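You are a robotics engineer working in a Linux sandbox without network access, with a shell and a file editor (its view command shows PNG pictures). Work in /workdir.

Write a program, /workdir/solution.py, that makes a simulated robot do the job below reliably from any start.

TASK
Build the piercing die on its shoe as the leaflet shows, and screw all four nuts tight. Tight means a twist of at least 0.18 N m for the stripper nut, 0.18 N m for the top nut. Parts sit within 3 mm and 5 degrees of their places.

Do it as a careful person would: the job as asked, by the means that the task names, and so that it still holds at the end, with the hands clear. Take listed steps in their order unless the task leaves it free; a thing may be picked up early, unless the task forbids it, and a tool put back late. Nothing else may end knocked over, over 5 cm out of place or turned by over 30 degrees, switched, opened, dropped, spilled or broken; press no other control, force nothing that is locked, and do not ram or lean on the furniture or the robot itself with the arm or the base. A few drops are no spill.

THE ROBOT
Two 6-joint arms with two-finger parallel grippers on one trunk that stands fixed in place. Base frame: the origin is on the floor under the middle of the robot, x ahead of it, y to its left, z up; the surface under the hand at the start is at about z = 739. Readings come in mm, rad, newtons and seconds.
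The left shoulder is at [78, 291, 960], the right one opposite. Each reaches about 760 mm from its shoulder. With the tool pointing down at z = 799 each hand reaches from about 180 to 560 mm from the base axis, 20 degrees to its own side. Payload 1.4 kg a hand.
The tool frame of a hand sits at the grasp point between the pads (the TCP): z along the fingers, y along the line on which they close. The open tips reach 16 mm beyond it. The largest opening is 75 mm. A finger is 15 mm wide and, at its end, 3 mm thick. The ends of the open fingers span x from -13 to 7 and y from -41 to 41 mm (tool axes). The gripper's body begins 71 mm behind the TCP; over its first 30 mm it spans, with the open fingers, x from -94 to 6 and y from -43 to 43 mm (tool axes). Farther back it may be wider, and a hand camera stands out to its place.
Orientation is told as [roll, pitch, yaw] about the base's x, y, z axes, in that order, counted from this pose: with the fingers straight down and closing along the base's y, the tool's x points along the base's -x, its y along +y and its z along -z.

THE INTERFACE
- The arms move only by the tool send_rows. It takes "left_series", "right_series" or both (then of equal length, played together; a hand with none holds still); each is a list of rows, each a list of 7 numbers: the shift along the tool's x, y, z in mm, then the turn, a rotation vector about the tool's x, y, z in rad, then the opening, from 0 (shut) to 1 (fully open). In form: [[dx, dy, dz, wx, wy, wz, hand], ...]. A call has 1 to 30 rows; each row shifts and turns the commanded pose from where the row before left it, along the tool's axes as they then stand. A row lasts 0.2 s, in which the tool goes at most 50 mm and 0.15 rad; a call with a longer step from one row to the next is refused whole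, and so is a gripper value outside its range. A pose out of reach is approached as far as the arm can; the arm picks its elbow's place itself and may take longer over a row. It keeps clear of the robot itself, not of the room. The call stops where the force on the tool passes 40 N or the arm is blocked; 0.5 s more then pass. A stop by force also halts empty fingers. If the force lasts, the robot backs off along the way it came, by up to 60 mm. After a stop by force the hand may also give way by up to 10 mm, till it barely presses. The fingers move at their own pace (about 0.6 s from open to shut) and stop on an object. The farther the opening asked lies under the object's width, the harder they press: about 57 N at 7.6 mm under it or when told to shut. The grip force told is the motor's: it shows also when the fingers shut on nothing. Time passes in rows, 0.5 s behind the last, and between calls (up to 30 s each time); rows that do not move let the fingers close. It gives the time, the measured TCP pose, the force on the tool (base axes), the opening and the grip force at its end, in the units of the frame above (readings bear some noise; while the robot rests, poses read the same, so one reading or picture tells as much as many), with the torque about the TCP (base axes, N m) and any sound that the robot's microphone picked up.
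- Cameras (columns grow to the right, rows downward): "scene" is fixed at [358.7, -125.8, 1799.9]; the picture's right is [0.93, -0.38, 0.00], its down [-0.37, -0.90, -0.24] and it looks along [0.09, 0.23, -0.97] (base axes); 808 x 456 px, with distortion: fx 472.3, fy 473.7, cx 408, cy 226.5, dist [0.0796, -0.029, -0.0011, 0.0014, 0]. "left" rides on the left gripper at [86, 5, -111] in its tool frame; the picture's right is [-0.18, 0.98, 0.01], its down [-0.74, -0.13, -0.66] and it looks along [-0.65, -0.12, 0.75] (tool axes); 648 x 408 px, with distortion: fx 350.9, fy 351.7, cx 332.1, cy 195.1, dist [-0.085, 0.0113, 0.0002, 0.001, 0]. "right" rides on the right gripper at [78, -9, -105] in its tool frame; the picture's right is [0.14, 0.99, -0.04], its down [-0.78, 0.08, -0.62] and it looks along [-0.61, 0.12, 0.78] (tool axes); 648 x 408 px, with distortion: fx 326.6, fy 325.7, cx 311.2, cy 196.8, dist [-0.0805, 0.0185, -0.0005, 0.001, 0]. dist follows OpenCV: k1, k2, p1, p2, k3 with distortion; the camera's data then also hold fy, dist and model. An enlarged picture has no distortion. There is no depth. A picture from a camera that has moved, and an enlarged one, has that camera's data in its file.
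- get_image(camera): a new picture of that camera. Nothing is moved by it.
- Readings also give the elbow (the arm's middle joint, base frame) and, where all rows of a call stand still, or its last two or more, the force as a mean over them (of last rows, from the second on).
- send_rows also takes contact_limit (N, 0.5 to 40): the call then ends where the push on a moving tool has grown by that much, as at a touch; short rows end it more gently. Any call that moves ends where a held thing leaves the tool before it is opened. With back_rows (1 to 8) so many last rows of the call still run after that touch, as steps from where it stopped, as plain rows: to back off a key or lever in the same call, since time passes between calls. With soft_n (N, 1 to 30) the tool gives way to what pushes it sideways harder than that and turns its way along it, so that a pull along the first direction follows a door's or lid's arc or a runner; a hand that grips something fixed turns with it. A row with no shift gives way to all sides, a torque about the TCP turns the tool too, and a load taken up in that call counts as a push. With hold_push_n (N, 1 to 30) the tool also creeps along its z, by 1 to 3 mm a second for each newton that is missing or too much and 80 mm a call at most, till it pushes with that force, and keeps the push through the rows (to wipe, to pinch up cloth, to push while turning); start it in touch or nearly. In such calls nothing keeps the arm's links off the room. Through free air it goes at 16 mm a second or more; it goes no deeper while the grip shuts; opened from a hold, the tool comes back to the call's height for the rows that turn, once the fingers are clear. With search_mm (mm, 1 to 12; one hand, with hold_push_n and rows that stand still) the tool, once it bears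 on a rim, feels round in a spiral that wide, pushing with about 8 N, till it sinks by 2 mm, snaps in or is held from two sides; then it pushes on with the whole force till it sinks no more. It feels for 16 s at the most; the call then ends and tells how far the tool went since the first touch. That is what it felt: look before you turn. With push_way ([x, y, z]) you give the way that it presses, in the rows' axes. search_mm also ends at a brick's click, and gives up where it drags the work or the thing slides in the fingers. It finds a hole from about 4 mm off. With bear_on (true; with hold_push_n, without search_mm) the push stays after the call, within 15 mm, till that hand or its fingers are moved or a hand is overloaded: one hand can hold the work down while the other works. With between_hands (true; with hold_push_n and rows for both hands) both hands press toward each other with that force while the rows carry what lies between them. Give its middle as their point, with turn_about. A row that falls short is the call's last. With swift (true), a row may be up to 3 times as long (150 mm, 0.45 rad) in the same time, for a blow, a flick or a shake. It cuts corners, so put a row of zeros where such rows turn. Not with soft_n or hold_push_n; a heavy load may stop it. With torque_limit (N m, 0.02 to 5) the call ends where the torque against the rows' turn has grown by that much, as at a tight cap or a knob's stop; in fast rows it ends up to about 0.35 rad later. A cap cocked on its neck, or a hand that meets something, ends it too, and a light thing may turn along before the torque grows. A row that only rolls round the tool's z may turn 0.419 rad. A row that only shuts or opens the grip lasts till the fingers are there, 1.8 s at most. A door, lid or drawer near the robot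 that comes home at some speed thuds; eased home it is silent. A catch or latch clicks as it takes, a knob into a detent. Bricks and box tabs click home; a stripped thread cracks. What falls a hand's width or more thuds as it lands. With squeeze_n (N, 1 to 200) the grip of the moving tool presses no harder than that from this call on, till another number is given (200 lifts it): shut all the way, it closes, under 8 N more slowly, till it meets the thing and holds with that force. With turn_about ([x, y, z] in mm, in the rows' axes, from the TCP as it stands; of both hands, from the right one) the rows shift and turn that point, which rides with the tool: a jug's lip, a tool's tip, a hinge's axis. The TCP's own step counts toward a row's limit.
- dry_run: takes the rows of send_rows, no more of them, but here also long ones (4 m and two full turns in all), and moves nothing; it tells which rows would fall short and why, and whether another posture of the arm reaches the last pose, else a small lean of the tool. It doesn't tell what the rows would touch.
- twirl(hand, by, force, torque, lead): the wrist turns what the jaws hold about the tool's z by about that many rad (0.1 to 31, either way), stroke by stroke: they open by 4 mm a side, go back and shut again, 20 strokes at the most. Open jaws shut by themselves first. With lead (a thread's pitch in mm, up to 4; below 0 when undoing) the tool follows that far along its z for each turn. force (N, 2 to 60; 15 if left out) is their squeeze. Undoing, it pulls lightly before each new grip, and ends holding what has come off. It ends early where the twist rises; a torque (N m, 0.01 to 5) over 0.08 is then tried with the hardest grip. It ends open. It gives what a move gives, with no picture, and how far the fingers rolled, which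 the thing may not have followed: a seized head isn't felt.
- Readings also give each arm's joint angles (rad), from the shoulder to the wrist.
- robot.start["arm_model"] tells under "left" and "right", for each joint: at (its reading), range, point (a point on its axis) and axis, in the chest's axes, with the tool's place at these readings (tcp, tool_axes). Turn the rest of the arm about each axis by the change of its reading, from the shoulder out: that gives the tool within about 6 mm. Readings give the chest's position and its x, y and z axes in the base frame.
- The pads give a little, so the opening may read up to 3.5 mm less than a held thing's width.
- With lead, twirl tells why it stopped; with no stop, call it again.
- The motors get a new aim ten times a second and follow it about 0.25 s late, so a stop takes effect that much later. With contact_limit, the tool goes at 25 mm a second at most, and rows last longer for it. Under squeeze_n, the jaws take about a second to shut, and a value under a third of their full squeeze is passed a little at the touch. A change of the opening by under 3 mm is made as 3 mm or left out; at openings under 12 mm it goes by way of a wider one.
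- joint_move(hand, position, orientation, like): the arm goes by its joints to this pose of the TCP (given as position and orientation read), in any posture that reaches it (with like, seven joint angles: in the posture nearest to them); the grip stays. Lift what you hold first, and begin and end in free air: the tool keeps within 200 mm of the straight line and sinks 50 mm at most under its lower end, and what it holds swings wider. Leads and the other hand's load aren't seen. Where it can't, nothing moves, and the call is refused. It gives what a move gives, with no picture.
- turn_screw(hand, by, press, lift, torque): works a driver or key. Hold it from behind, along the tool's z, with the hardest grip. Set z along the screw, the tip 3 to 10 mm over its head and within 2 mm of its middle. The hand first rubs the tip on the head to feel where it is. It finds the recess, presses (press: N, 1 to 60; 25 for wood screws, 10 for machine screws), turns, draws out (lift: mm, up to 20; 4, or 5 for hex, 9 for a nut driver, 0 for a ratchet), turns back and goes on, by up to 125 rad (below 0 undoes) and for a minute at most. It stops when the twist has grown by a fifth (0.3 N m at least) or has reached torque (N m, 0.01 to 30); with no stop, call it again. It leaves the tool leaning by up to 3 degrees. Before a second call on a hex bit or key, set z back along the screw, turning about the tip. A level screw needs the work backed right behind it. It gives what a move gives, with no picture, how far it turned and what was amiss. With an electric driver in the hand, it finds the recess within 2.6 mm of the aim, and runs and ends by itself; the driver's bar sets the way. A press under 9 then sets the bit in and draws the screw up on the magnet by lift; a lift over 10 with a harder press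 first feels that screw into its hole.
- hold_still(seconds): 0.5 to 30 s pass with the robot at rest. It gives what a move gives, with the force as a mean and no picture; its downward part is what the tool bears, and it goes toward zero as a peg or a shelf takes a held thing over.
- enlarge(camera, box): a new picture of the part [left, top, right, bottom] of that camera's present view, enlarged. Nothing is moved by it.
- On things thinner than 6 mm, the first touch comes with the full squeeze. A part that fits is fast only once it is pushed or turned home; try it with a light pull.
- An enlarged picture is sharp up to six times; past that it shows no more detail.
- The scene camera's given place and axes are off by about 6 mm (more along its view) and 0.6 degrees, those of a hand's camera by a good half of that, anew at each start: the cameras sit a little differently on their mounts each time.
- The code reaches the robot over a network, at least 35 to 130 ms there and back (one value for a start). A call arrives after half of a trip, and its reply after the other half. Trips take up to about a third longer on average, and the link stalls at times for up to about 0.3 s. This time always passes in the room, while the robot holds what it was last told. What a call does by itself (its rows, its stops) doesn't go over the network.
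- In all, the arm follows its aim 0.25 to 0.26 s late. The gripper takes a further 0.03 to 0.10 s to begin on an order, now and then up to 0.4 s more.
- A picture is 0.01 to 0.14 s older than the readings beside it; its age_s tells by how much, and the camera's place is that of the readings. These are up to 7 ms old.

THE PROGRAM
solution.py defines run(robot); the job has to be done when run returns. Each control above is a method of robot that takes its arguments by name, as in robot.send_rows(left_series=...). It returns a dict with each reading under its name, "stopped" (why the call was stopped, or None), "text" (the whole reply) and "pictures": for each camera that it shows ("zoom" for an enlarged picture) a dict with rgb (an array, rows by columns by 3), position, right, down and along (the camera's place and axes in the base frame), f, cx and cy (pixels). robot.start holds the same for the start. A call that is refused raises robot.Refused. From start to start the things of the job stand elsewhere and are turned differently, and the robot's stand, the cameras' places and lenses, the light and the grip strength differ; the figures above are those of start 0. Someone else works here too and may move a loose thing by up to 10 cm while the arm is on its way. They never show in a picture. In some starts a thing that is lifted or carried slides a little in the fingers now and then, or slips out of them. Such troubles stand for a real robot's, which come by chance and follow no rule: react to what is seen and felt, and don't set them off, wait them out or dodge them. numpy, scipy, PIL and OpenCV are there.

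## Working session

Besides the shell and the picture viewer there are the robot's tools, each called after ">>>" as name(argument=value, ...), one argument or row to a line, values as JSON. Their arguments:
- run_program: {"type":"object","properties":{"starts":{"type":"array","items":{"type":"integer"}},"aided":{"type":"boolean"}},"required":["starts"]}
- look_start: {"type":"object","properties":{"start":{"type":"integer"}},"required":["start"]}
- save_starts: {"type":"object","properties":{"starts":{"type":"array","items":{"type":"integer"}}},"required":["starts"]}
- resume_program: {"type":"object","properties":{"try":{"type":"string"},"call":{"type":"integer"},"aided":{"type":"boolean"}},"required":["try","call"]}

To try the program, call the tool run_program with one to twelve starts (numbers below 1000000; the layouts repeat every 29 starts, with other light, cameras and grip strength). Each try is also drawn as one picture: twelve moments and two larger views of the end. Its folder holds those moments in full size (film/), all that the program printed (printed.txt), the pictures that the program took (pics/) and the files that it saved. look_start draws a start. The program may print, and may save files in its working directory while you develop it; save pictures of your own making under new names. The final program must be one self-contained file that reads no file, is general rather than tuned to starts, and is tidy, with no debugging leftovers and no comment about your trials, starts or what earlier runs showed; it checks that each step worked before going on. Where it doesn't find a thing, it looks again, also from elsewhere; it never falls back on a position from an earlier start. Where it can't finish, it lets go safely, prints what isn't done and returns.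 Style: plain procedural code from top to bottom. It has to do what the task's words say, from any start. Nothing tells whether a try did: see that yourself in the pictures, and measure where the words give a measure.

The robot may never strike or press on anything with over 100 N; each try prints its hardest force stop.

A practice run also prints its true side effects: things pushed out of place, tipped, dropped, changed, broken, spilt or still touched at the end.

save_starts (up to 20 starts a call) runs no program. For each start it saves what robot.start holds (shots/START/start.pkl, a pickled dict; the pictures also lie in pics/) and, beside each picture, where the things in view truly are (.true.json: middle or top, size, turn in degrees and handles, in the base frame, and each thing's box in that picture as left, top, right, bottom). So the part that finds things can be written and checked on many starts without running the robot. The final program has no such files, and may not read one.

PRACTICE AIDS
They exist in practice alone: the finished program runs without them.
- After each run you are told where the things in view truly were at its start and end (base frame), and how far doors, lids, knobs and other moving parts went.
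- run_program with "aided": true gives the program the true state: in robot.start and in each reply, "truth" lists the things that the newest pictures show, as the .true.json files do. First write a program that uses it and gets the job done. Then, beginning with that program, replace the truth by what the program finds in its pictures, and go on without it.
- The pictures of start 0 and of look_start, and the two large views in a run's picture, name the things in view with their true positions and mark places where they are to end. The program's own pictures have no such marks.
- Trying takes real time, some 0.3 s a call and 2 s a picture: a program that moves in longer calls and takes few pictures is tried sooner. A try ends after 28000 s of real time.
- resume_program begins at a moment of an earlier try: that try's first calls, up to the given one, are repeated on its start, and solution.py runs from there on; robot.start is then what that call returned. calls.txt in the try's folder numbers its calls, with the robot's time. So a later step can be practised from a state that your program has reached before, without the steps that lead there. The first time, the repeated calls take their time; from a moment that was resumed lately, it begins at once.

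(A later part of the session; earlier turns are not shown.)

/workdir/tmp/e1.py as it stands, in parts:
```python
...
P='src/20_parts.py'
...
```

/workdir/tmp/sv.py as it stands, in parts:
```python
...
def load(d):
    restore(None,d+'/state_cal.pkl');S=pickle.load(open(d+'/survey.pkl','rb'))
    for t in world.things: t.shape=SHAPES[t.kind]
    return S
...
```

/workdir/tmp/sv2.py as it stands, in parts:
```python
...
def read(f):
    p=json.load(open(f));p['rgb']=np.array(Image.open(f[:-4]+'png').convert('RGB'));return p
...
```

```bash
cd /workdir && grep "leant on" runs/04[3-7]*/log.txt | cut -c1-200; grep "passed its limit" runs/04[1-7]*/log.txt | cut -c1-150; sed -n 1,159p src/50_calib.py
```

```text
runs/047_start126/log.txt:[442 671]   ! send_rows None {'the right forearm leant on something, up to 6 N': ''}
runs/047_start126/log.txt:[443 672]   ! send_rows None {'the right forearm leant on something, up to 11 N': ''}
runs/047_start126/log.txt:[444 673]   ! send_rows None {'the right forearm leant on something, up to 12 N': ''}
runs/047_start126/log.txt:[446 675]   ! send_rows stopped in row 5 (right hand): the arm was blocked (forearm on something outside); the commanded pose is now the measured one {'the right forearm lean
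runs/047_start126/log.txt:[448 677]   ! send_rows None {'the right forearm leant on something, up to 38 N': '', 'hardest press of base, trunk or arm so far': '41 N'}
runs/047_start126/log.txt:[449 678]   ! send_rows stopped in row 3 (right hand): the arm was blocked (forearm on something outside); the commanded pose is now the measured one {'the right forearm lean
runs/047_start126/log.txt:[450 679]   ! send_rows None {'the right forearm leant on something, up to 22 N': '', 'hardest press of base, trunk or arm so far': '45 N'}
runs/047_start126/log.txt:[451 681]   ! send_rows None {'the right forearm leant on something, up to 14 N': '', 'hardest press of base, trunk or arm so far': '45 N'}
runs/047_start126/log.txt:[454 686]   ! send_rows None {'the right forearm leant on something, up to 7 N': '', 'hardest press of base, trunk or arm so far': '45 N'}
runs/047_start126/log.txt:[455 687]   ! send_rows None {'the right forearm leant on something, up to 7 N': '', 'hardest press of base, trunk or arm so far': '45 N'}
runs/047_start126/log.txt:[456 688]   ! send_rows None {'the right forearm leant on something, up to 8 N': '', 'hardest press of base, trunk or arm so far': '45 N'}
runs/047_start126/log.txt:[458 690]   ! send_rows None {'the right forearm leant on something, up to 29 N': '', 'hardest press of base, trunk or arm so far': '45 N'}
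runs/047_start126/log.txt:[459 691]   ! send_rows None {'the right forearm leant on something, up to 19 N': '', 'hardest press of base, trunk or arm so far': '45 N'}
runs/047_start126/log.txt:[460 692]   ! send_rows None {'the right forearm leant on something, up to 21 N': '', 'hardest press of base, trunk or arm so far': '45 N'}
runs/047_start126/log.txt:[462 694]   ! send_rows stopped in row 2 (right hand): the arm was blocked; the commanded pose is now the measured one {'the right forearm leant on something, up to 29 N': ''
runs/047_start126/log.txt:[464 697]   ! send_rows None {'the right forearm leant on something, up to 4 N': '', 'hardest press of base, trunk or arm so far': '45 N'}
runs/047_start133/log.txt:[1446 2060]   ! send_rows None {'the right forearm leant on something, up to 4 N': ''}
runs/041_start34/log.txt:[1314 1974]   ! send_rows stopped in row 8 (left hand): the force on the tool passed its limit at 55 N (the readings are from
runs/041_start46/log.txt:[250 440]   ! send_rows stopped in row 3 (right hand): the force on the tool passed its limit at 40 N (the readings are from 
runs/041_start46/log.txt:[906 1313]   ! send_rows stopped in row 1 (right hand): the force on the tool passed its limit at 53 N (the readings are from
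runs/041_start46/log.txt:[942 1369]   ! send_rows stopped in row 5 (right hand): the force on the tool passed its limit at 44 N (the readings are from
runs/041_start46/log.txt:[943 1370]   ! send_rows stopped in row 5 (right hand): the force on the tool passed its limit at 49 N (the readings are from
runs/041_start46/log.txt:[944 1372]   ! send_rows stopped in row 5 (right hand): the force on the tool passed its limit at 48 N (the readings are from
runs/042_start68/log.txt:[132 249]   ! send_rows stopped in row 14 (right hand): the force on the tool passed its limit at 42 N (the readings are from
runs/042_start72/log.txt:[813 1683]   ! send_rows stopped in row 3 (left hand): the force on the tool passed its limit at 41 N (the readings are from 
runs/046_start71/log.txt:[1182 1903]   ! send_rows stopped in row 4 (right hand): the force on the tool passed its limit at 40 N (the readings are fro
runs/046_start71/log.txt:[1185 1905]   ! send_rows stopped in row 3 (right hand): the force on the tool passed its limit at 55 N (the readings are fro
runs/046_start71/log.txt:[1186 1906]   ! send_rows stopped in row 3 (right hand): the force on the tool passed its limit at 45 N (the readings are fro
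runs/046_start71/log.txt:[1187 1908]   ! send_rows stopped in row 3 (right hand): the force on the tool passed its limit at 42 N (the readings are fro
runs/046_start71/log.txt:[1208 1979]   ! send_rows stopped in row 4 (right hand): the force on the tool passed its limit at 43 N (the readings are fro
runs/046_start71/log.txt:[1210 1982]   ! send_rows stopped in row 3 (right hand): the force on the tool passed its limit at 44 N (the readings are fro
runs/046_start71/log.txt:[1212 1983]   ! send_rows stopped in row 3 (right hand): the force on the tool passed its limit at 48 N (the readings are fro
runs/046_start71/log.txt:[1223 1999]   ! send_rows stopped in row 3 (right hand): the force on the tool passed its limit at 48 N (the readings are fro
runs/047_start119/log.txt:[337 517]   ! send_rows stopped in row 4 (left hand): the force on the tool passed its limit at 48 N (the readings are from 
runs/047_start119/log.txt:[348 530]   ! send_rows stopped in row 4 (left hand): the force on the tool passed its limit at 46 N (the readings are from 
runs/047_start119/log.txt:[359 543]   ! send_rows stopped in row 4 (left hand): the force on the tool passed its limit at 48 N (the readings are from 
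runs/047_start121/log.txt:[1073 1580]   ! send_rows stopped in row 4 (right hand): the force on the tool passed its limit at 40 N (the readings are fr
runs/047_start123/log.txt:[847 1806]   ! send_rows stopped in row 2 (right hand): the force on the tool passed its limit at 45 N (the readings are fro
runs/047_start135/log.txt:[1173 1764]   ! send_rows stopped in row 1 (right hand): the force on the tool passed its limit at 40 N (the readings are fr

# ------------------------------------------------------------- calibration

JOINT_DOUBT = np.array([.025, .015, .02, .06, .03, .03])
MOUNT_DOUBT = np.array([3.5, 3.5, 3.5, .005, .005, .005])


def start_up(robot):
    cv2.setNumThreads(1)
    vars(world).update(robot=robot, scale=1., table=739., sightings=[], bench=np.full(16, 1e3), chance=np.random.default_rng(0), variety=0.)
    world.shoe = new_thing('shoe', frame([450, 0, world.table]))
    world.shoe.seat = frame()
    world.things = [world.shoe]
    for hand in HANDS:
        arms[hand] = Record(hand=hand, offset=np.zeros(6), mount_error=np.zeros(6), held=None, grip=FULL_OPENING, fingers=None, tare=0.,
                            greys=[np.ones(3)], watching=False, doubt=0.)
    take_readings(robot.start)
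    for hand, arm in arms.items():
        picture = robot.start['pictures'][hand]
        view = make_view(picture)
        arm.command = arm.reading
        arm.aim, arm.lens, arm.distortion, arm.picture_size = arm.pose, view.lens, picture['dist'], view.rgb.shape[:2]
        arm.mount = arm.told_mount = inverse(arm.reading) @ view.pose


def other_arm(arm):
    return arms[HANDS[arm.hand == 'left']]


def bearing(arm, place):
    return np.arctan2(*(place - SHOULDERS[arm.hand])[1::-1])


def viewpoint(arm, place, yaw, tilt, height):
    """The tool's pose, so high over a place, from which its camera sees the place clear of the fingers."""
    axes = tool_axes(yaw, tilt)
    window = np.array([40., 0., 16.])
    sight = axes @ (window - arm.mount[:3, 3])
    return frame(place - axes @ window + sight * (height + (axes @ window)[2]) / sight[2], axes)


def park(arm):
    side = np.sign(SHOULDERS[arm.hand][1])
    arm.grip = 0. if arm.held else FULL_OPENING
    goal = frame([270, 430 * side, world.table + 230], tool_axes(.5 * side, .15))
    if length(difference(arm.aim, goal)[:3]) > 30:
        travel(arm, goal)


def solve_calibration():
    """Fits both arms' joint offsets and camera mounts, the shoe's pose and the parts' size to all sightings of the shoe."""
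    shoe = world.shoe
    doubt = np.r_[JOINT_DOUBT, MOUNT_DOUBT, JOINT_DOUBT, MOUNT_DOUBT, 30, 30, 10, .3, .05]
    for _ in range(6):
        values = np.concatenate([np.r_[arm.offset, arm.mount_error] for arm in arms.values()] + [[0, 0, world.table - 739, 0, world.scale - 1]])
        matrix, vector = np.diag(1 / doubt ** 2), -values / doubt ** 2
        for hand, joints, seen in world.sightings:
            arm, first = arms[hand], 12 * HANDS.index(hand)
            tool, rates = kinematics(hand, joints + arm.offset)
            camera = tool @ arm.mount
            found = camera @ frame(seen[:3, 3] * world.scale, seen[:3, :3])
            jacobian = np.zeros((6, 29))
            jacobian[:, first:first + 6] = rates
            jacobian[:3, first:first + 6] += np.cross(rates[3:].T, found[:3, 3] - tool[:3, 3]).T
            jacobian[:3, first + 6:first + 9] = jacobian[3:, first + 9:first + 12] = tool[:3, :3]
            jacobian[:3, first + 9:first + 12] = np.cross(tool[:3, :3].T, found[:3, 3] - camera[:3, 3]).T
            jacobian[[0, 1, 2, 5], [24, 25, 26, 27]] = -1
            jacobian[:3, 28] = camera[:3, :3] @ seen[:3, 3]
            noise = np.array([.9, .9, .9, .005, .005, .004])
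            miss = difference(found, shoe.pose) / noise
            jacobian /= noise[:, None]
            trust = 1 / max(1, length(miss) / 5)
            matrix += trust * jacobian.T @ jacobian
            vector += trust * jacobian.T @ miss
        for first, arm in zip((6, 18), arms.values()):
            if arm.fingers:
                lever = arm.mount[:3, :3] @ arm.fingers.place
                jacobian = np.hstack([np.eye(3), np.cross(np.eye(3), lever).T])
                matrix[first:first + 6, first:first + 6] += jacobian.T @ arm.fingers.trust @ jacobian
                vector[first:first + 6] -= jacobian.T @ arm.fingers.trust @ (arm.mount[:3, 3] + lever)
        step = np.linalg.solve(matrix, vector)
        for first, arm in zip((0, 12), arms.values()):
            aim = motor_pose(arm, arm.aim)
            arm.offset = arm.offset + step[first:first + 6]
            arm.mount_error = arm.mount_error + step[first + 6:first + 12]
            arm.mount = stepped(arm.told_mount, arm.mount_error)
            arm.aim, arm.pose = true_pose(arm, aim), true_pose(arm, arm.reading)
        shoe.pose = stepped(shoe.pose, np.r_[step[24:27], 0, 0, step[27]])
        world.table, world.scale = shoe.pose[2, 3], world.scale + step[28]


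def finger_edges(opening):
    """Points on the outline that the camera sees of the fingers, and its directions."""
    points, ways = [], []
    for side in (1, -1):
        back = [(FINGER_BACK, side * (opening / 2 + thick), z) for z, _, thick in FINGER[:4]]
        front = [(x, side * (opening / 2), z) for z, x, _ in FINGER[:4]]
        for line in (np.array(back), np.array(front)):
            for start, end in zip(line, line[1:]):
                points += list(np.linspace(start, end, 14)[1:-1])
                ways += [unit(end - start)] * 12
    return np.array(points), np.array(ways)


def sight_fingers(arm, views):
    """Finds the fingers' outline in views with different backgrounds."""
    for view in views:
        view.pose = inverse(view.hands[0][0]) @ view.pose
    edges_in = lambda view, pose: finger_edges(view.hands[0][1])
    fits = [fit_edges(views, edges_in, frame([0, y, z]), [3, 3, 3, .002, .002, .002], (3, 1.5, .8), frame(), frame())
            for y in (-2, 2) for z in (-3, 3)]
    found = max(fits, key=lambda fit: fit.share)
    if found.share > .35:
        arm.fingers = Record(place=carry(inverse(arm.mount), found.pose[:3, 3]), trust=np.linalg.inv(20 * found.covariance[:3, :3] + .1 * np.eye(3)))
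    return found


def sight_shoe(arm, first):
    """Measures the shoe from where the hand is and adds that to the calibration."""
    shoe = world.shoe
    view = look(arm, box_corners(shoe, 70 if first else 25))
    if first:
        start = search_picture(view, shoe, 80, np.linspace(-.16, .16, 9), (.9, .95, 1, 1.05, 1.1), 2.)
    else:
        start = search_picture(view, shoe, 25, (-.04, 0, .04), (.97, 1, 1.03), 1.5)
    found = fit_thing([view], shoe, [40, 40, 40, .15, .15, .15], (6, 3, 1.5, .8), start)
    if found.share > .45 and found.count > 150:
        seen = inverse(arm.pose @ arm.mount) @ found.pose
        world.sightings.append((arm.hand, joints_of(arm.hand, arm.reading), frame(seen[:3, 3] / world.scale, seen[:3, :3])))
        solve_calibration()
        grey = np.median(colours_of(view, new_thing('shoe', found.pose)), 0) + 1
        arm.greys.append(grey / grey.mean())


def calibrate(arm):
    """Looks at the shoe from many sides, to learn where the hand and its camera truly are; tells whether that worked."""
    stations = [(0, .1, 190), (-.6, -.15, 150), (-1.2, .3, 140), (-1.7, -.1, 180), (-1.6, .15, 130), (-.7, .45, 150),
                (0, -.2, 130), (.1, .5, 130), (.7, .05, 200), (1.2, .4, 150), (1.7, .1, 130), (1.3, -.2, 160), (.5, .2, 130)]
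    count = lambda: sum(hand == arm.hand for hand, _, _ in world.sightings)
    for turn, tilt, height in stations:
        middle = carry(world.shoe.pose, [0, 0, 22])
        goal = within_reach(arm, viewpoint(arm, middle, bearing(arm, middle) + turn, tilt, height))
        balls = body_points(arm)
        goal = within_reach(arm, shifted(goal, max(0, world.table + 138 - min(carry(goal, balls[:, :3])[:, 2] - balls[:, 3])) * UP))
        if clearance(goal[None], balls, [])[0] > 20:
            with suppress(Unfinished):
                travel(arm, goal)
                sight_shoe(arm, count() < 2)
    views = []
    away = np.sign(420 - arm.pose[0, 3])
    for opening, shift in ((FULL_OPENING, 0), (45, 30), (FULL_OPENING, 30)):
        arm.grip = opening
        glide(arm, within_reach(arm, shifted(arm.aim, [away * shift, 0, 0])), rest=4)
        views.append(look(arm, carry(arm.pose, finger_edges(opening + 10)[0] + [0, 0, 6])))
    sight_fingers(arm, views)
    solve_calibration()
    park(arm)
    return count() > 5
```

```bash
cd /workdir && cat > dev/tl.py <<'EOF'
# timeline of a run without log: python3 dev/tl.py RUN A B
import sys,glob,os,json,numpy as np
d='/workdir/runs/'+sys.argv[1];A,B=int(sys.argv[2]),int(sys.argv[3])
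F=sorted((f for f in glob.glob(d+'/pics/*[a-z].json') if 'true' not in f),key=lambda f:int(os.path.basename(f).split('_')[0]))[3:]
L=[l.split() for l in open(d+'/calls.txt')];P=dict(zip([int(l[0]) for l in L if l[3]!='send_rows'],F))
t0=0;s='';last=None
for l in L:
    c,t=int(l[0]),float(l[1])
    if A<=c<=B:
        if c in P:
            p=json.load(open(P[c]))['position']
            s+=' .' if p==last else ' [%d:%.0f,%.0f,%.0f]'%(c,*p)
            last=p
        else: s+=' %.1f'%(t-t0)
    t0=t
print(s)
EOF
python3 dev/tl.py 048_start205 1 420; dev/W 047_start126 425 447 170 "fit"
```

```text
 2.4 [2:259,143,1829] 4.6 [4:390,79,1027] 2.6 [6:448,52,995] 2.6 [8:540,103,975] 2.7 [10:519,5,1051] 2.0 [12:548,40,992] 2.9 [14:471,154,974] 2.5 [16:416,35,962] 1.7 [18:337,78,949] 2.7 [20:348,0,1038] 2.5 [22:307,-112,979] 2.3 [24:402,-104,994] 2.3 [26:408,-16,1025] 2.7 [28:363,2,979] 1.7 [30:363,4,975] 2.3 [32:334,3,975] 2.2 [34:304,3,974] 4.4 3.8 [37:386,-118,1040] 2.9 [39:402,-77,1006] 2.6 [41:353,36,983] 2.5 [43:438,6,1057] 1.9 [45:415,48,995] 2.9 [47:277,-26,975] 2.5 [49:415,-100,983] 2.1 [51:333,-174,947] 2.7 [53:447,-169,1054] 2.6 [55:532,-231,976] 2.3 [57:555,-114,990] 2.3 [59:485,-87,1033] 2.8 [61:433,-159,979] 1.7 [63:432,-157,980] 2.2 [65:402,-156,979] 2.3 [67:372,-156,980] 4.1 [69:259,143,1829] 5.0 [71:248,-490,1003] 7.0 [73:220,-317,1007] 4.7 [75:272,-396,1004] 3.9 [77:370,-394,1005] 4.1 [79:423,-387,992] 4.0 [81:422,-250,990] 4.1 [83:369,-251,1005] 4.4 [85:275,-266,1005] 5.1 [87:246,-327,1003] 7.4 [89:218,-155,1011] 7.3 [91:243,-167,1003] 4.8 [93:279,-120,1004] 4.6 [95:349,-111,999] 4.5 [97:400,-119,984] 6.4 3.8 [100:412,136,984] 4.3 [102:358,126,999] 4.5 [104:289,136,1006] 5.6 [106:257,171,1008] 4.3 [108:256,332,1008] 7.6 [110:207,169,1004] 5.6 [112:280,282,1007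] 4.6 [114:374,268,1006] 4.3 [116:428,269,992] 4.6 [118:399,401,983] 4.0 [120:346,408,999] 4.2 [122:270,412,1007] 6.4 [124:253,492,1008] 7.3 [126:205,330,1005] 5.4 5.7 [129:559,-335,905] 1.7 [131:564,-334,877] 1.3 [133:561,-335,866] 1.5 1.8 [136:561,-335,878] 4.1 [138:543,-105,910] [139:543,-105,910] 1.8 [141:540,-107,897] [142:540,-107,897] 2.1 1.4 [145:539,-105,891] . 2.5 1.4 [149:540,-106,888] . 2.0 1.5 1.4 [154:539,-105,881] . 2.1 1.4 1.4 1.9 1.4 2.0 1.8 1.7 1.4 1.4 2.0 1.5 1.8 2.9 [170:475,-157,891] . . 3.2 [174:293,66,871] 1.7 [176:296,69,848] 1.3 [178:296,67,836] 1.1 1.4 2.0 [182:295,67,851] 4.1 [184:457,-139,874] [185:457,-139,874] 2.0 [187:460,-138,862] . 2.1 1.4 [191:460,-140,853] . 2.7 [194:461,-139,854] . 2.5 [197:460,-139,854] [198:460,-139,854] 2.7 1.4 [201:461,-137,851] . 1.9 1.4 [205:460,-138,847] . 2.0 1.5 1.8 1.4 2.0 1.9 1.8 1.6 2.0 1.9 2.9 [218:385,-79,892] [219:385,-79,892] [220:385,-79,892] 4.3 [222:427,-201,890] 1.7 [224:426,-201,864] 1.3 [226:426,-201,851] 1.5 1.8 [229:424,-201,864] 2.9 [231:500,-164,920] . 1.8 [234:497,-172,908] . 2.0 1.5 [238:499,-170,894] [239:499,-170,894] 2.1 2.0 1.7 1.4 [244:499,-170,872] . 1.9 1.2 1.8 2.7 [250:410,-146,896] [251:410,-146,896] [252:410,-146,896] 4.4 3.7 [255:307,125,865] 1.7 [257:310,128,838] 1.2 [259:309,129,826] 1.4 1.8 [262:308,130,841] 4.5 [264:487,103,904] [265:487,103,904] 1.9 [267:484,100,888] . 2.1 1.4 [271:484,100,874] . 2.1 2.0 1.6 1.5 [277:484,101,851] . 1.8 1.6 1.8 2.9 [283:390,48,886] [284:390,48,886] . 2.5 [287:475,215,871] 1.7 [289:481,212,843] 1.5 1.0 1.1 1.8 [294:478,212,832] 1.1 1.1 1.0 1.0 1.0 1.1 1.4 1.8 [303:476,210,832] 3.6 [305:426,69,887] [306:426,69,887] 2.5 2.0 [309:488,72,872] . 2.3 1.4 [313:488,73,856] . 2.1 1.8 1.4 [318:489,73,848] . 1.9 1.8 1.8 3.0 [324:390,24,896] [325:390,24,896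] . 5.5 4.9 [329:279,101,911] 1.7 [331:282,103,882] 1.3 [333:281,101,868] 1.4 1.8 [336:280,100,881] 5.9 [338:536,-145,929] [339:536,-145,929] 3.8 1.8 [342:533,-143,918] [343:114,33,1001] [344:533,-143,918] 2.2 1.5 [347:534,-141,909] [348:114,33,1001] [349:534,-141,909] 3.8 4.1 1.8 [353:425,-131,911] . 1.5 1.4 1.7 4.4 [359:557,-132,934] 1.4 1.2 1.0 [363:556,-132,919] . 1.5 1.3 8.6 0.8 1.8 4.7 [371:560,-133,917] [372:560,-133,917] 1.1 1.4 1.2 5.4 1.0 1.9 4.6 [380:561,-134,918] [381:561,-134,918] 1.5 1.3 6.2 1.5 1.8 4.6 [388:560,-134,918] [389:560,-134,918] 1.5 1.0 1.3 6.6 1.0 1.9 4.6 [397:560,-136,916] [398:560,-136,916] 1.1 1.2 1.3 6.6 0.8 1.8 4.7 [406:560,-134,918] [407:560,-134,918] 1.4 1.1 1.2 7.1 1.5 1.8 4.6 [415:561,-133,915] [416:561,-133,915] 1.1 1.4 1.1 1.2
[425 617] cand die spring (322,-45,11.1 y169 l86) w4 s1.000 (318,-48,25.8 y169 l86) w2 s1.000 (319,-46,19.8 y169 l86) w1 s1.000
[425 617] lying ['die spring(322,-45,11.1 y169 l86)'] 245
[426 625] travel right (300,-42,807 y60 t15) miss [ 1.3 -0.4 -0.6 0. -0.1 -0.2]
[427 625] cand die spring (321,-43,12.0 y168 l90) w3 s1.000 (348,-62,12.1 y100 l90) w0 s1.000
[427 625] lying ['die spring(321,-43,12.0 y168 l90)'] 261
[428 630] travel right (428,-70,885 y20 t10) miss [ 1.8 0.7 1. -0.1 -0.1 0.2]
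[429 630] lying [] 262
[430 638] travel right (270,-430,950 y-29 t9) miss [-0.1 1.5 -0.9 0.1 -0.1 0.2]
[431 641] travel left (377,91,885 y-10 t0) miss [ 0.1 -2.2 0.2 -0.3 -0.1 -0.4]
[432 641] lying [] 263
[433 646] travel left (256,67,885 y-70 t0) miss [ 2.6 0.1 -0.1 -0.2 -0. 0.4]
[434 646] lying [] 264
[435 651] travel left (270,430,950 y29 t9) miss [-2. -2.7 0.4 0.1 -0.1 0.4]
[436 656] travel right (236,-113,885 y80 t0) miss [-1.1 -0.8 0.9 -0.1 -0. -0.3]
[437 656] cand die spring (321,-44,12.0 y171 l87) w1 s1.000
[437 656] lying ['die spring(321,-44,12.0 y171 l87)'] 265
[438 660] travel right (299,-38,806 y120 t15) miss [ 0.8 -0.8 -1.8 -0.1 -0.1 -0.5]
[439 660] cand die spring (322,-48,20.3 y168 l89) w49 s1.000 (320,-44,12.1 y168 l90) w49 s1.000
[439 660] lying ['die spring(320,-44,12.1 y168 l90)'] 266
[439 660] SEEK found die spring(320,-44,12.3 y168 l90)
[439 660] FIT die spring -66
[439 660] GRIP die spring(270,-33,12.3 y-12 l90) right cost 6.59 take (313,-42,738 y-12 t35) give (410,40,765 y-0 t55)
[440 669] travel right (313,-42,787 y-12 t35) miss [ 0.7 -1.4 -0.3 0.4 -0.1 0.9]
[442 671] ! send_rows None {'the right forearm leant on something, up to 6 N': ''}
[443 672] ! send_rows None {'the right forearm leant on something, up to 11 N': ''}
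[444 673] ! send_rows None {'the right forearm leant on something, up to 12 N': ''}
[444 673] steer 3 [ 0.5 1.1 2.2 0. -0.1 -0. ]
[446 675] ! send_rows stopped in row 5 (right hand): the arm was blocked (forearm on something outside); the commanded pose is now the measured one {'the right forearm le
[446 675] steer 1 [ 2.8 1.3 27.9 -0.3 0.2 -0.2]
```

```bash
cd /workdir && python3 dev/tl.py 048_start205 420 1257 | sed 's/\[\([0-9]*\):\([0-9,-]*\)\] \[[0-9]*:\2\]/[\1:\2] ./g'
```

```text
 1.2 9.1 0.8 1.8 4.7 [425:559,-134,914] . 1.4 1.0 1.2 6.9 1.0 1.8 2.7 [434:425,-146,912] [435:426,-146,912] 1.5 1.1 2.6 1.1 1.6 2.9 [442:441,-176,920] . . 4.6 3.4 [447:271,128,868] 1.7 [449:274,130,838] 1.3 1.0 [452:272,130,825] 1.1 1.0 1.0 1.5 1.8 [458:274,128,840] 4.1 [460:373,-1,901] . 4.5 1.9 [464:366,-2,890] [465:449,-352,962] [466:366,-2,890] 2.4 1.5 [469:371,-2,876] [470:449,-352,962] [471:371,-2,876] 4.6 4.2 1.8 [475:491,100,880] . 1.5 1.4 1.7 5.2 6.5 [482:558,-58,928] 1.6 1.2 [485:559,-61,914] . 1.5 1.0 1.3 7.2 1.0 1.8 4.5 [494:561,-65,912] . 1.1 1.4 1.2 6.9 1.0 1.8 4.4 [503:559,-62,912] . 1.2 1.0 1.5 7.6 0.8 1.8 4.5 [512:559,-61,911] [513:559,-60,911] 1.5 1.0 1.2 5.5 1.0 1.8 4.4 [521:560,-62,909] . 1.3 1.0 1.2 8.5 0.8 1.8 4.7 [530:560,-61,911] . 1.5 1.1 1.2 5.4 1.1 1.8 4.5 [539:559,-61,908] . 1.3 1.0 1.2 6.9 1.0 1.8 4.4 [548:556,-63,906] . 1.2 1.5 8.8 0.8 1.8 4.5 [556:558,-61,910] . 1.4 1.7 2.4 1.0 1.8 2.1 [564:419,-78,906] . 1.5 1.0 1.1 2.6 1.1 1.8 2.8 [573:459,-130,921] . . 5.1 4.2 [578:506,165,933] 1.7 1.0 1.0 [582:512,168,904] 1.8 [584:512,164,857] 1.1 1.4 2.4 [588:509,164,887] 5.4 [590:408,-16,887] . 3.4 2.1 [594:411,-16,875] [595:214,-263,971] [596:411,-16,875] 2.2 [598:412,-18,867] [599:214,-263,971] [600:412,-18,867] 2.7 [602:409,-16,898] 3.4 1.7 [605:406,-16,884] . 3.5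 2.0 [609:411,-19,882] [610:212,-263,967] [611:411,-19,882] 2.2 1.4 [614:411,-18,862] [615:212,-263,967] [616:411,-18,862] 2.0 1.8 [619:411,-18,858] [620:212,-263,967] [621:411,-18,858] 2.0 2.7 2.0 3.3 2.6 [627:312,-78,933] . . 2.6 [631:506,111,920] 1.7 [633:506,108,893] 1.8 [635:507,108,842] 1.1 1.4 2.5 [639:505,108,876] 3.7 [641:483,156,881] [642:484,156,881] 3.9 2.0 [645:482,154,860] [646:251,-108,931] [647:482,154,860] 2.3 1.4 [650:484,159,845] [651:251,-108,931] [652:484,159,845] 2.2 1.7 [655:484,157,832] [656:251,-108,931] [657:484,157,832] 1.9 1.4 2.0 3.7 2.8 [663:392,96,964] . . 4.7 3.5 [668:472,-127,949] 2.0 [670:476,-125,922] 1.7 [672:473,-124,894] 1.5 1.9 [675:472,-124,907] 3.8 [677:461,-43,1011] . 2.6 [680:466,-44,1006] . 2.8 1.4 [684:465,-44,992] . 2.2 2.0 2.0 2.1 2.0 2.0 2.0 1.5 [694:465,-45,920] . 1.7 1.5 2.0 2.0 2.9 [701:375,-39,942] . . 3.1 [705:435,-121,900] 2.0 [707:430,-121,876] 1.8 [709:436,-119,854] 1.7 1.8 [712:436,-119,867] 3.7 [714:431,-83,964] . 2.9 [717:434,-80,962] . 2.6 1.4 [721:434,-82,946] . 2.2 2.0 2.0 2.1 2.0 2.0 2.0 1.7 [731:434,-82,873] . 1.7 1.5 2.0 2.9 [737:361,-28,944] . . 3.5 [741:531,-172,861] 1.7 [743:536,-173,834] 1.5 [745:536,-172,816] 1.1 1.0 1.4 1.9 [750:530,-177,824] 5.7 1.4 1.7 1.6 1.6 [756:253,-38,815] 1.7 1.5 1.8 3.9 [761:394,-94,901] 1.8 [763:391,-94,872] 1.7 [765:388,-94,835] 1.1 1.0 1.1 1.4 1.9 [771:390,-92,847] 2.8 [773:437,-150,956] . 2.6 3.5 1.9 [778:501,-147,947] [779:202,87,995] 2.8 1.4 [782:499,-146,932] [783:202,87,995] 2.7 1.8 1.5 [787:499,-146,912] [788:202,87,995] 2.3 1.5 2.0 3.5 2.8 [794:387,-141,976] . . 5.6 [798:472,-261,972] 1.7 [800:476,-259,947] 1.2 [802:473,-256,934] 1.5 2.4 [805:472,-257,970] 4.6 [807:472,8,1043] . 4.1 2.0 [811:471,9,1028] [812:185,30,1031] [813:471,9,1028] 2.2 [815:470,10,1022] [816:185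,30,1031] [817:470,10,1022] 2.4 [819:471,10,1023] [820:185,30,1031] [821:471,10,1023] 2.2 [823:471,9,1022] [824:185,30,1031] [825:471,9,1022] 2.2 2.0 2.0 2.1 2.0 1.6 [832:471,10,970] [833:185,30,1031] [834:471,10,970] 2.0 1.4 1.6 1.5 2.0 1.6 1.5 1.6 3.9 3.1 [845:387,-8,968] [846:388,-8,967] . 3.2 [849:363,-394,926] 1.7 [851:364,-392,899] 1.3 [853:363,-393,890] 1.1 1.4 2.4 [857:362,-393,925] 5.4 [859:395,-96,996] . 3.8 2.0 [863:396,-96,981] [864:306,220,1032] [865:396,-96,981] 2.2 [867:398,-96,972] [868:306,220,1032] [869:398,-96,972] 2.6 [871:388,-103,956] [872:306,220,1032] [873:389,-103,956] 2.4 [875:385,-106,940] [876:306,220,1032] [877:385,-106,940] 2.6 [879:382,-107,974] 3.8 2.0 [882:371,-113,901] . 3.8 2.1 [886:373,-111,903] [887:309,216,1027] [888:373,-111,903] 2.3 [890:369,-114,897] [891:309,216,1027] [892:369,-114,897] 2.3 2.0 2.0 2.1 2.0 1.6 [899:374,-112,844] [900:309,216,1027] [901:374,-112,844] 2.0 1.4 1.8 1.4 2.1 1.8 1.8 1.4 1.6 1.4 1.4 1.4 1.5 2.0 3.7 3.0 [918:376,-2,957] . [920:376,-2,957] 4.6 [922:350,-365,887] 1.7 [924:353,-364,864] 1.9 [926:351,-364,841] 1.5 1.8 [929:350,-364,856] 6.7 0.9 [932:439,-148,967] . 2.4 2.1 [936:498,-142,957] . 1.8 [939:497,-145,949] . 2.5 1.4 [943:501,-146,939] . 1.9 1.8 1.4 [948:500,-146,929] . 1.7 1.4 1.4 1.6 2.9 [955:408,-121,976] . . 3.2 [959:240,-84,895] 1.7 [961:239,-84,870] 1.2 [963:239,-84,855] 1.4 1.8 [966:238,-84,869] 4.3 [968:549,-141,988] . 4.8 1.8 [972:556,-142,976] [973:516,244,1029] [974:556,-142,976] 2.2 1.4 [977:555,-144,960] [978:516,244,1029] [979:555,-144,960] 4.8 4.0 1.6 [983:425,-150,959] . 1.5 1.4 1.6 4.3 [989:566,-140,986] 3.7 1.2 1.0 1.1 [994:565,-136,977] . 1.4 1.3 8.0 1.0 1.9 4.4 [1002:567,-136,972] . 1.3 1.2 6.0 0.9 1.8 4.4 [1010:564,-137,971] . 1.3 1.2 8.1 0.8 1.9 4.5 [1018:566,-139,974] [1019:566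,-140,973] 1.1 1.2 1.3 7.2 1.0 1.8 4.5 [1027:566,-140,972] . 1.5 1.0 1.3 7.2 1.0 1.8 4.6 [1036:565,-141,974] . 1.1 1.4 1.0 1.2 8.4 1.1 1.8 4.4 [1046:566,-137,969] . 1.3 1.4 5.7 0.8 1.8 4.5 [1054:565,-137,971] . 1.5 1.2 4.9 1.0 1.8 2.1 [1062:426,-157,964] . 1.3 1.0 2.6 1.5 1.8 3.0 [1070:565,-133,969] . 1.1 1.3 1.3 3.4 1.0 1.8 1.6 [1079:426,-158,964] [1080:426,-157,963] 1.4 1.1 3.4 1.2 1.6 2.7 [1087:444,-175,983] . . 3.5 [1091:329,-409,867] 1.7 1.0 1.1 [1095:318,-401,841] 1.3 [1097:319,-402,826] 1.0 1.0 1.6 1.8 [1102:315,-402,843] 5.5 [1104:456,-110,964] . 3.5 2.0 [1108:455,-113,950] [1109:227,154,1033] [1110:455,-113,950] 2.2 [1112:450,-114,941] [1113:227,154,1033] [1114:450,-114,941] 2.3 [1116:453,-112,939] [1117:227,154,1033] [1118:453,-112,939] 3.6 4.0 1.6 [1122:374,31,944] . 1.4 1.2 1.6 5.2 [1128:532,-117,946] 1.4 1.3 1.0 [1132:534,-117,936] . 1.5 1.2 4.2 1.4 1.8 3.7 [1140:534,-121,936] . 1.1 1.2 1.5 4.0 1.4 1.9 3.4 [1149:533,-119,935] . 1.5 1.2 4.9 1.2 1.8 3.5 [1157:532,-118,934] [1158:532,-117,934] 1.5 1.0 1.2 4.1 1.5 1.8 3.5 [1166:532,-115,934] [1167:532,-114,934] 1.5 1.2 4.0 1.9 1.8 3.8 [1174:535,-116,935] [1175:534,-116,935] 1.5 1.0 1.0 1.3 4.0 1.3 1.8 3.5 [1184:535,-115,933] [1185:536,-114,933] 1.3 1.0 1.1 1.2 4.0 1.5 1.8 3.4 [1194:533,-116,932] . 1.4 1.1 1.2 4.1 1.0 1.9 3.5 [1203:532,-118,933] . 1.5 1.2 5.4 2.0 1.9 3.4 [1211:533,-116,931] . 1.5 1.1 1.4 3.7 1.1 1.8 2.4 [1220:410,-103,930] . 1.3 1.0 2.7 1.8 1.9 2.6 [1228:532,-119,931] . 1.5 1.2 4.1 1.0 1.8 3.4 [1236:536,-113,929] . 1.1 1.3 1.4 4.0 1.1 1.8 2.5 [1245:411,-102,932] . 1.3 1.1 3.8 1.0 1.6 2.9 [1253:459,-132,974] [1254:460,-132,974] . 4.3 1.0
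```

```bash
cd /workdir && for s in 200 201 202 204 205 206 207 208 209 210 211; do n=$(wc -l < runs/048_start$s/calls.txt); echo $s $(python3 dev/tl.py 048_start$s 1 4) "..." $(python3 dev/tl.py 048_start$s $((n-5)) $n); done; cat runs/048_start205/pics/000_left.json | cut -c1-200; echo; cat runs/048_start205/pics/000_right.json | cut -c1-200; echo; grep -rh "stops so far" runs/0[0-2]*/printed.txt | head -3 | cut -c1-600
```

```text
200 2.0 2.0 [3:-15,42,2142] 5.1 ... 1.6 2.8 [1263:321,-41,999] [1264:321,-41,999] [1265:321,-41,999] 3.4
201 2.4 [2:13,217,2088] 3.9 [4:295,193,1051] ... 1.7 2.8 [1429:268,120,998] [1430:268,120,998] . 3.5
202 2.0 2.9 [3:25,-132,2075] 3.8 ... 1.7 2.9 [1234:298,124,989] [1235:298,124,989] . 3.4
204 2.8 2.4 [3:203,-752,1391] 4.2 ... 2.8 [1359:456,-107,979] [1360:456,-107,979] [1361:456,-107,979] 4.3 0.9
205 2.4 [2:259,143,1829] 4.6 [4:390,79,1027] ... 2.9 [1253:459,-132,974] [1254:460,-132,974] . 4.3 1.0
206 3.0 2.3 [3:290,62,1771] 4.3 ... 2.7 [1424:451,-121,964] [1425:451,-121,964] [1426:451,-121,964] 4.2 1.0
207 2.8 3.0 [3:99,759,1391] 4.2 ... 1.6 2.8 [1205:447,160,978] [1206:447,160,978] [1207:448,160,978] 5.1
208 2.4 [2:107,196,2153] 4.1 [4:376,184,1050] ... 3.0 [1341:374,91,980] [1342:374,90,980] [1343:374,90,980] 3.4 1.0
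209 2.0 2.2 [3:256,71,1779] 4.3 ... 2.8 [1278:424,-118,977] [1279:424,-117,977] [1280:424,-117,977] 4.2 1.0
210 2.0 3.0 [3:232,195,1785] 3.9 ... 2.8 [1307:284,83,977] [1308:284,83,977] . 3.4 1.0
211 2.8 [2:128,167,1718] 4.2 [4:379,130,1046] ... 2.8 [1375:360,19,987] [1376:360,19,987] [1377:360,19,987] 4.0 1.0
{"position": [212.5, 423.3, 1063.4], "right": [0.186, 0.9826, 0.005], "down": [0.779, -0.1506, 0.6087], "along": [0.5989, -0.1094, -0.7933], "f": 333.7, "cx": 313.7, "cy": 204.1, "fy": 333.8, "dist": 

{"position": [234.0, -248.2, 1102.0], "right": [-0.1532, 0.988, -0.0211], "down": [0.7439, 0.1293, 0.6557], "along": [0.6506, 0.0848, -0.7548], "f": 376.3, "cx": 321.5, "cy": 213.4, "fy": 375.9, "dist
```

```bash
cd /workdir && cp solution.py tmp/solution_048.py && cat > solution.py <<'EOF'
exec(open('/workdir/dev/peek.py').read())
EOF
cat > dev/peek.py <<'EOF'
def run(robot):
    print({k:v for k,v in robot.start.items() if k not in ('pictures','arm_model','text','chest position','chest axes') and 'elbow' not in k})
EOF
```

```text
(no output)
```

>>> resume_program(
  try="048_start205",
  call=577,
)

```text
start 205: the program ran to its end; ended at 951 s after 0 calls; force stops 0; side effects: none; picture: runs/049_start205/film.png
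truly, at the start (base frame, mm): die shoe middle [484.0, -43.0, 765.0], turned -85.0 degrees; stripper plate middle [516.0, 104.0, 759.0], turned -65.0 degrees; punch plate middle [644.0, -89.0, 757.0], turned -72.0 degrees; backing plate middle [340.0, -462.0, 750.0], turned -102.0 degrees; die button middle [543.0, -256.0, 748.0], turned 100.0 degrees; strip guide middle [413.0, 167.0, 745.0], turned 28.0 degrees; guide pillar middle [628.0, 111.0, 797.0], turned 141.0 degrees; die spring middle [555.0, -112.0, 766.0], turned -20.0 degrees; headed punch middle [475.0, -323.0, 779.0], turned 4.0 degrees; die button middle [347.0, 163.0, 748.0], turned 55.0 degrees; strip guide middle [386.0, -127.0, 745.0], turned 115.0 degrees; guide pillar middle [628.0, 54.0, 797.0], turned 132.0 degrees; die spring middle [497.0, -198.0, 766.0], turned -63.0 degrees; headed punch middle [478.0, -376.0, 779.0], turned -53.0 degrees; stripper nut middle [348.0, 56.0, 747.0], turned -143.0 degrees; top nut middle [331.0, -288.0, 747.0], turned 66.0 degrees
truly, at the end (base frame, mm): die shoe middle [484.0, -43.0, 765.0], turned -85.0 degrees; stripper plate middle [485.0, -43.0, 778.0], turned -85.0 degrees; punch plate middle [644.0, -89.0, 757.0], turned -72.0 degrees; backing plate middle [340.0, -462.0, 750.0], turned -102.0 degrees; die button middle [485.0, -56.0, 763.0], turned 134.0 degrees; strip guide middle [481.0, -5.0, 768.0], turned -85.0 degrees; die spring middle [555.0, -112.0, 766.0], turned -20.0 degrees; headed punch middle [475.0, -323.0, 779.0], turned 4.0 degrees; die button middle [483.0, -31.0, 763.0], turned 70.0 degrees; strip guide middle [488.0, -81.0, 768.0], turned 95.0 degrees; guide pillar middle [628.0, 54.0, 797.0], turned 132.0 degrees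; die spring middle [497.0, -198.0, 766.0], turned -63.0 degrees; headed punch middle [478.0, -376.0, 779.0], turned -53.0 degrees; stripper nut middle [487.0, -82.0, 790.0], turned -84.0 degrees; top nut middle [331.0, -288.0, 747.0], turned 66.0 degrees; stripper nut middle [481.0, -5.0, 790.0], turned 23.0 degrees
{'stopped': None, 'clock': 951.0, 'left_position': [617.0, 109.6, 893.5], 'left_orientation': [-0.005, -0.614, -0.345], 'left_contact_force': [4.4, -1.3, 0.4], 'left_ft_torque': [0.03, 0.06, -0.01], 'left_opening': 33.0, 'left_finger_force': 0.3, 'left_joint angles': [0.326, 0.946, 0.0, 0.862, 0.721, 1.555, -0.016], 'right_position': [291.0, -433.8, 967.7], 'right_orientation': [0.03, -0.183, -0.45], 'right_contact_force': [1.9, -1.5, 1.3], 'right_ft_torque': [0.03, -0.03, 0.02], 'right_opening': 74.9, 'right_finger_force': 0.0, 'right_joint angles': [-0.539, -0.019, 0.0, 1.876, 1.103, 1.525, -0.089], "left joints allow a turn about the tool's z of": [2.094, -2.094]}
```

```bash
cd /workdir; ls -la --time-style=full-iso runs/049_start205
```

```text
total 1464
drwxr-xr-x   3 agent agent    4096 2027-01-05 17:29:03.058168645 +0000 .
drwxr-xr-x 171 agent agent    4096 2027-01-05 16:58:08.498090422 +0000 ..
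-rw-r--r--   1 agent agent   12130 1970-01-01 00:00:00.000000000 +0000 calls.txt
drwxr-xr-x   2 agent agent    4096 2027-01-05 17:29:03.050168644 +0000 film
-rw-r--r--   1 agent agent 1464034 1970-01-01 00:00:00.000000000 +0000 film.png
-rw-r--r--   1 agent agent     676 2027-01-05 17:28:43.563444638 +0000 printed.txt
-rw-r--r--   1 agent agent      42 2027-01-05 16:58:08.504167863 +0000 solution.py
```

>>> resume_program(
  try="048_start205",
  call=917,
)

```text
start 205: the program ran to its end; ended at 1397 s after 0 calls; force stops 1, the hardest at 111 N; side effects: none; picture: runs/050_start205/film.png
truly, at the start (base frame, mm): die shoe middle [484.0, -43.0, 765.0], turned -85.0 degrees; stripper plate middle [516.0, 104.0, 759.0], turned -65.0 degrees; punch plate middle [644.0, -89.0, 757.0], turned -72.0 degrees; backing plate middle [340.0, -462.0, 750.0], turned -102.0 degrees; die button middle [543.0, -256.0, 748.0], turned 100.0 degrees; strip guide middle [413.0, 167.0, 745.0], turned 28.0 degrees; guide pillar middle [628.0, 111.0, 797.0], turned 141.0 degrees; die spring middle [555.0, -112.0, 766.0], turned -20.0 degrees; headed punch middle [475.0, -323.0, 779.0], turned 4.0 degrees; die button middle [347.0, 163.0, 748.0], turned 55.0 degrees; strip guide middle [386.0, -127.0, 745.0], turned 115.0 degrees; guide pillar middle [628.0, 54.0, 797.0], turned 132.0 degrees; die spring middle [497.0, -198.0, 766.0], turned -63.0 degrees; headed punch middle [478.0, -376.0, 779.0], turned -53.0 degrees; stripper nut middle [348.0, 56.0, 747.0], turned -143.0 degrees; top nut middle [331.0, -288.0, 747.0], turned 66.0 degrees
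truly, at the end (base frame, mm): die shoe middle [485.0, -43.0, 765.0], turned -86.0 degrees; stripper plate middle [486.0, -43.0, 778.0], turned -86.0 degrees; punch plate middle [485.0, -43.0, 834.0], turned -86.0 degrees; backing plate middle [340.0, -462.0, 750.0], turned -102.0 degrees; guide pillar middle [490.0, -113.0, 792.0], turned 109.0 degrees; headed punch middle [486.0, -56.0, 808.0], turned 6.0 degrees; guide pillar middle [480.0, 27.0, 792.0], turned 64.0 degrees; die spring middle [491.0, -112.0, 789.0], turned -60.0 degrees; headed punch middle [484.0, -30.0, 808.0], turned -30.0 degrees; stripper nut middle [488.0, -81.0, 790.0], turned -84.0 degrees; top nut middle [313.0, -36.0, 747.0], turned -156.0 degrees; stripper rest middle [506.0, 114.0, 747.0], turned -102.0 degrees; pillar block middle [627.0, 83.0, 754.0], turned -90.0 degrees; clamp nut middle [479.0, 402.0, 746.0], turned 118.0 degrees; slotted strap middle [478.0, 524.0, 745.0], turned -72.0 degrees; leaflet middle [817.0, -44.0, 872.0], turned -88.0 degrees
{'stopped': None, 'clock': 1397.2, 'left_position': [270.1, 432.4, 968.3], 'left_orientation': [0.007, -0.154, 0.503], 'left_contact_force': [0.2, 0.7, 0.8], 'left_ft_torque': [0.0, 0.03, -0.04], 'left_opening': 74.2, 'left_finger_force': 0.3, 'left_joint angles': [-0.553, -0.063, 0.0, 1.918, 1.134, 1.571, -0.051], 'right_position': [488.6, -30.4, 894.6], 'right_orientation': [0.044, -0.435, -0.332], 'right_contact_force': [-3.9, -3.7, -0.3], 'right_ft_torque': [0.05, -0.03, 0.02], 'right_opening': 0.0, 'right_finger_force': 43.9, 'right_joint angles': [0.6, 0.791, 0.0, 1.065, 0.979, 1.888, 0.874], "right joints allow a turn about the tool's z of": [1.047, -2.967], 'stops so far': '1, the hardest at 111 N'}
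```

```bash
cd /workdir; cat dev/sh.py; python3 dev/sh.py 4 048_start205 c875 c876 c879 c882 c886 c887 c890 c891 c899 c900 c901 c918
```

```text
import sys,cv2,glob,os,numpy as np
# usage: sh.py cols run id id-id cCALL fFILM run id ...
cols=int(sys.argv[1]);ims=[]
def pics_of(d):
    F=sorted((f for f in glob.glob(d+'/pics/*[a-z].json') if 'true' not in f),key=lambda f:int(os.path.basename(f).split('_')[0]))
    C=[int(l.split()[0]) for l in open(d+'/calls.txt') if l.split()[0].isdigit() and l.split()[3] in('enlarge','get_image')]
    return dict(zip(C[::-1],F[::-1]))
for a in sys.argv[2:]:
    if 'start' in a: d='/workdir/runs/'+a;continue
    if a[0]=='c': fs=[pics_of(d)[int(a[1:])][:-4]+'png']
    elif a[0]=='f': fs=[sorted(glob.glob(d+'/film/*.png'))[int(a[1:])]]
    else: fs=[f'{d}/dbg/{i:04d}.jpg' for i in range(int(a.split('-')[0]),int(a.split('-')[-1])+1)]
    for f in fs:
        im=cv2.imread(f);W,H=(648,408) if cols<4 else (486,306) if cols<5 else (388,280)
        s=min(W/im.shape[1],H/im.shape[0]);im=cv2.resize(im,None,fx=s,fy=s,interpolation=cv2.INTER_AREA)[:H,:W]
        if a[0]=='c': im=(255*(im/255.)**.7).astype(np.uint8)
        ims.append(np.pad(im,((0,H-im.shape[0]),(0,W-im.shape[1]),(0,0))))
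while len(ims)%cols: ims.append(ims[0]*0)
cv2.imwrite('/workdir/tmp/a.png',np.vstack([np.hstack(ims[i:i+cols]) for i in range(0,len(ims),cols)]))
```

View /workdir/tmp/a.png

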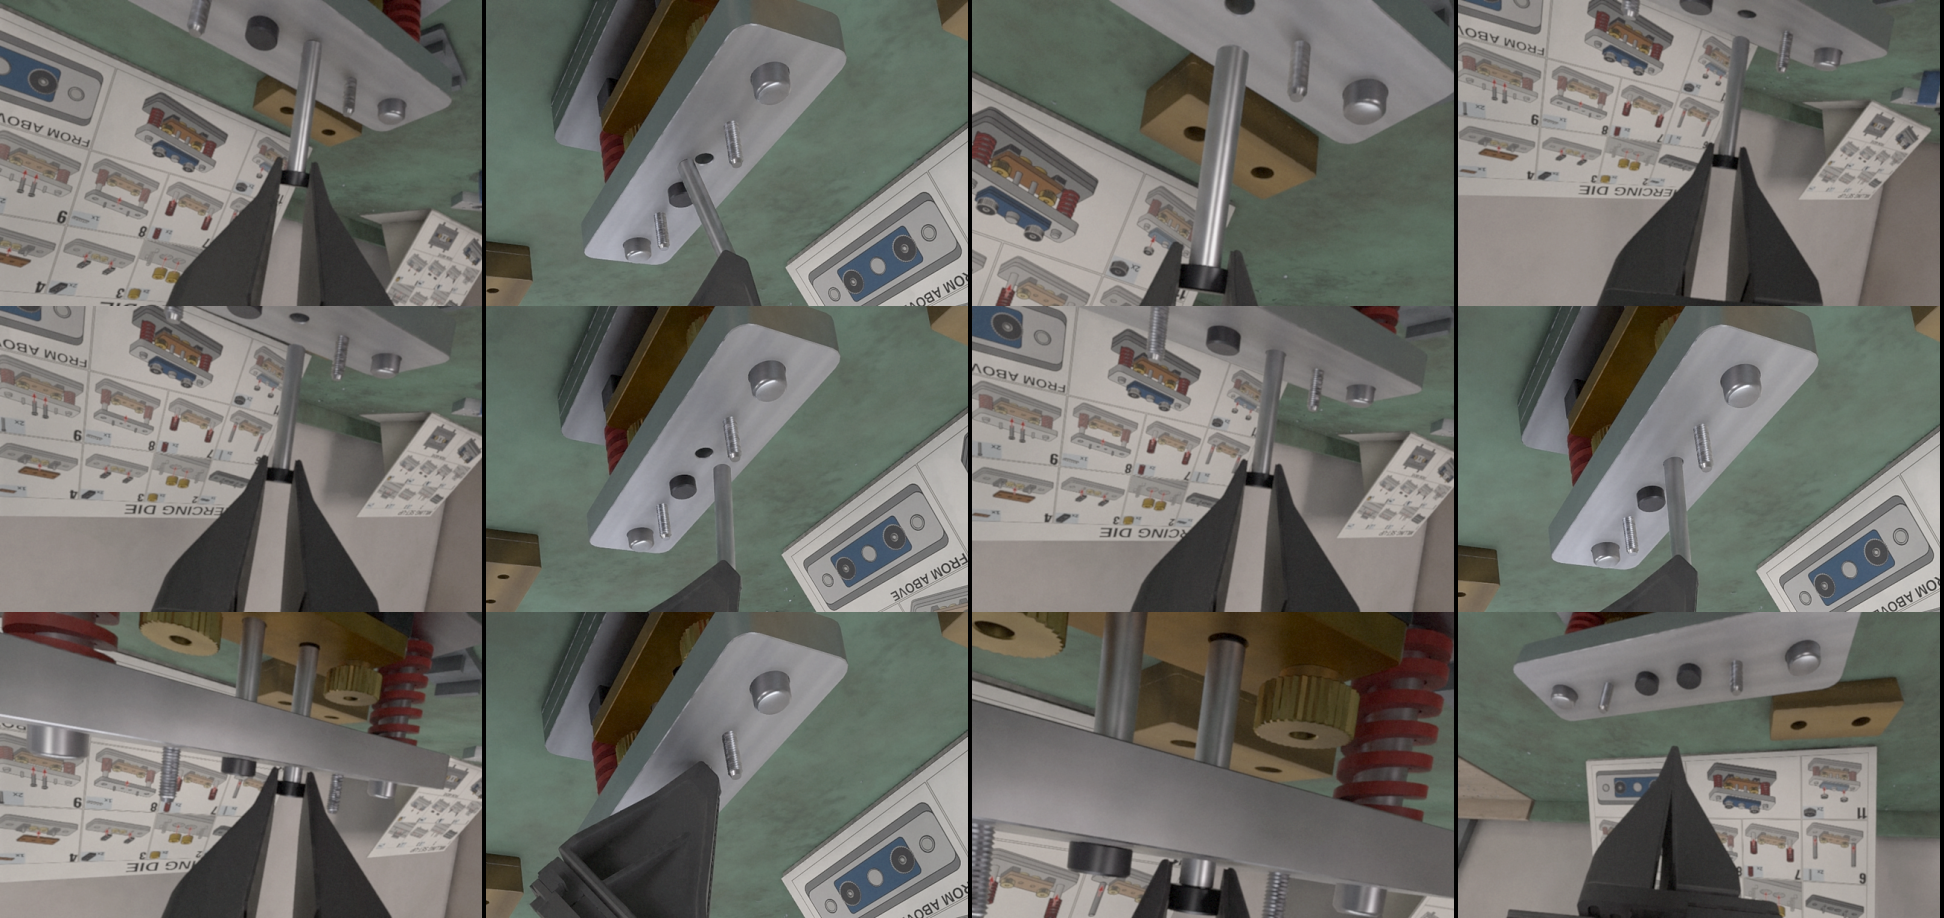

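```bash
cd /workdir; python3 dev/sh.py 5 048_start205 c578 c584 c588 c595 c599 c602 c631 c635 c639 c741 c743 c745 c750 c756 c761
```

```text
(no output)
```

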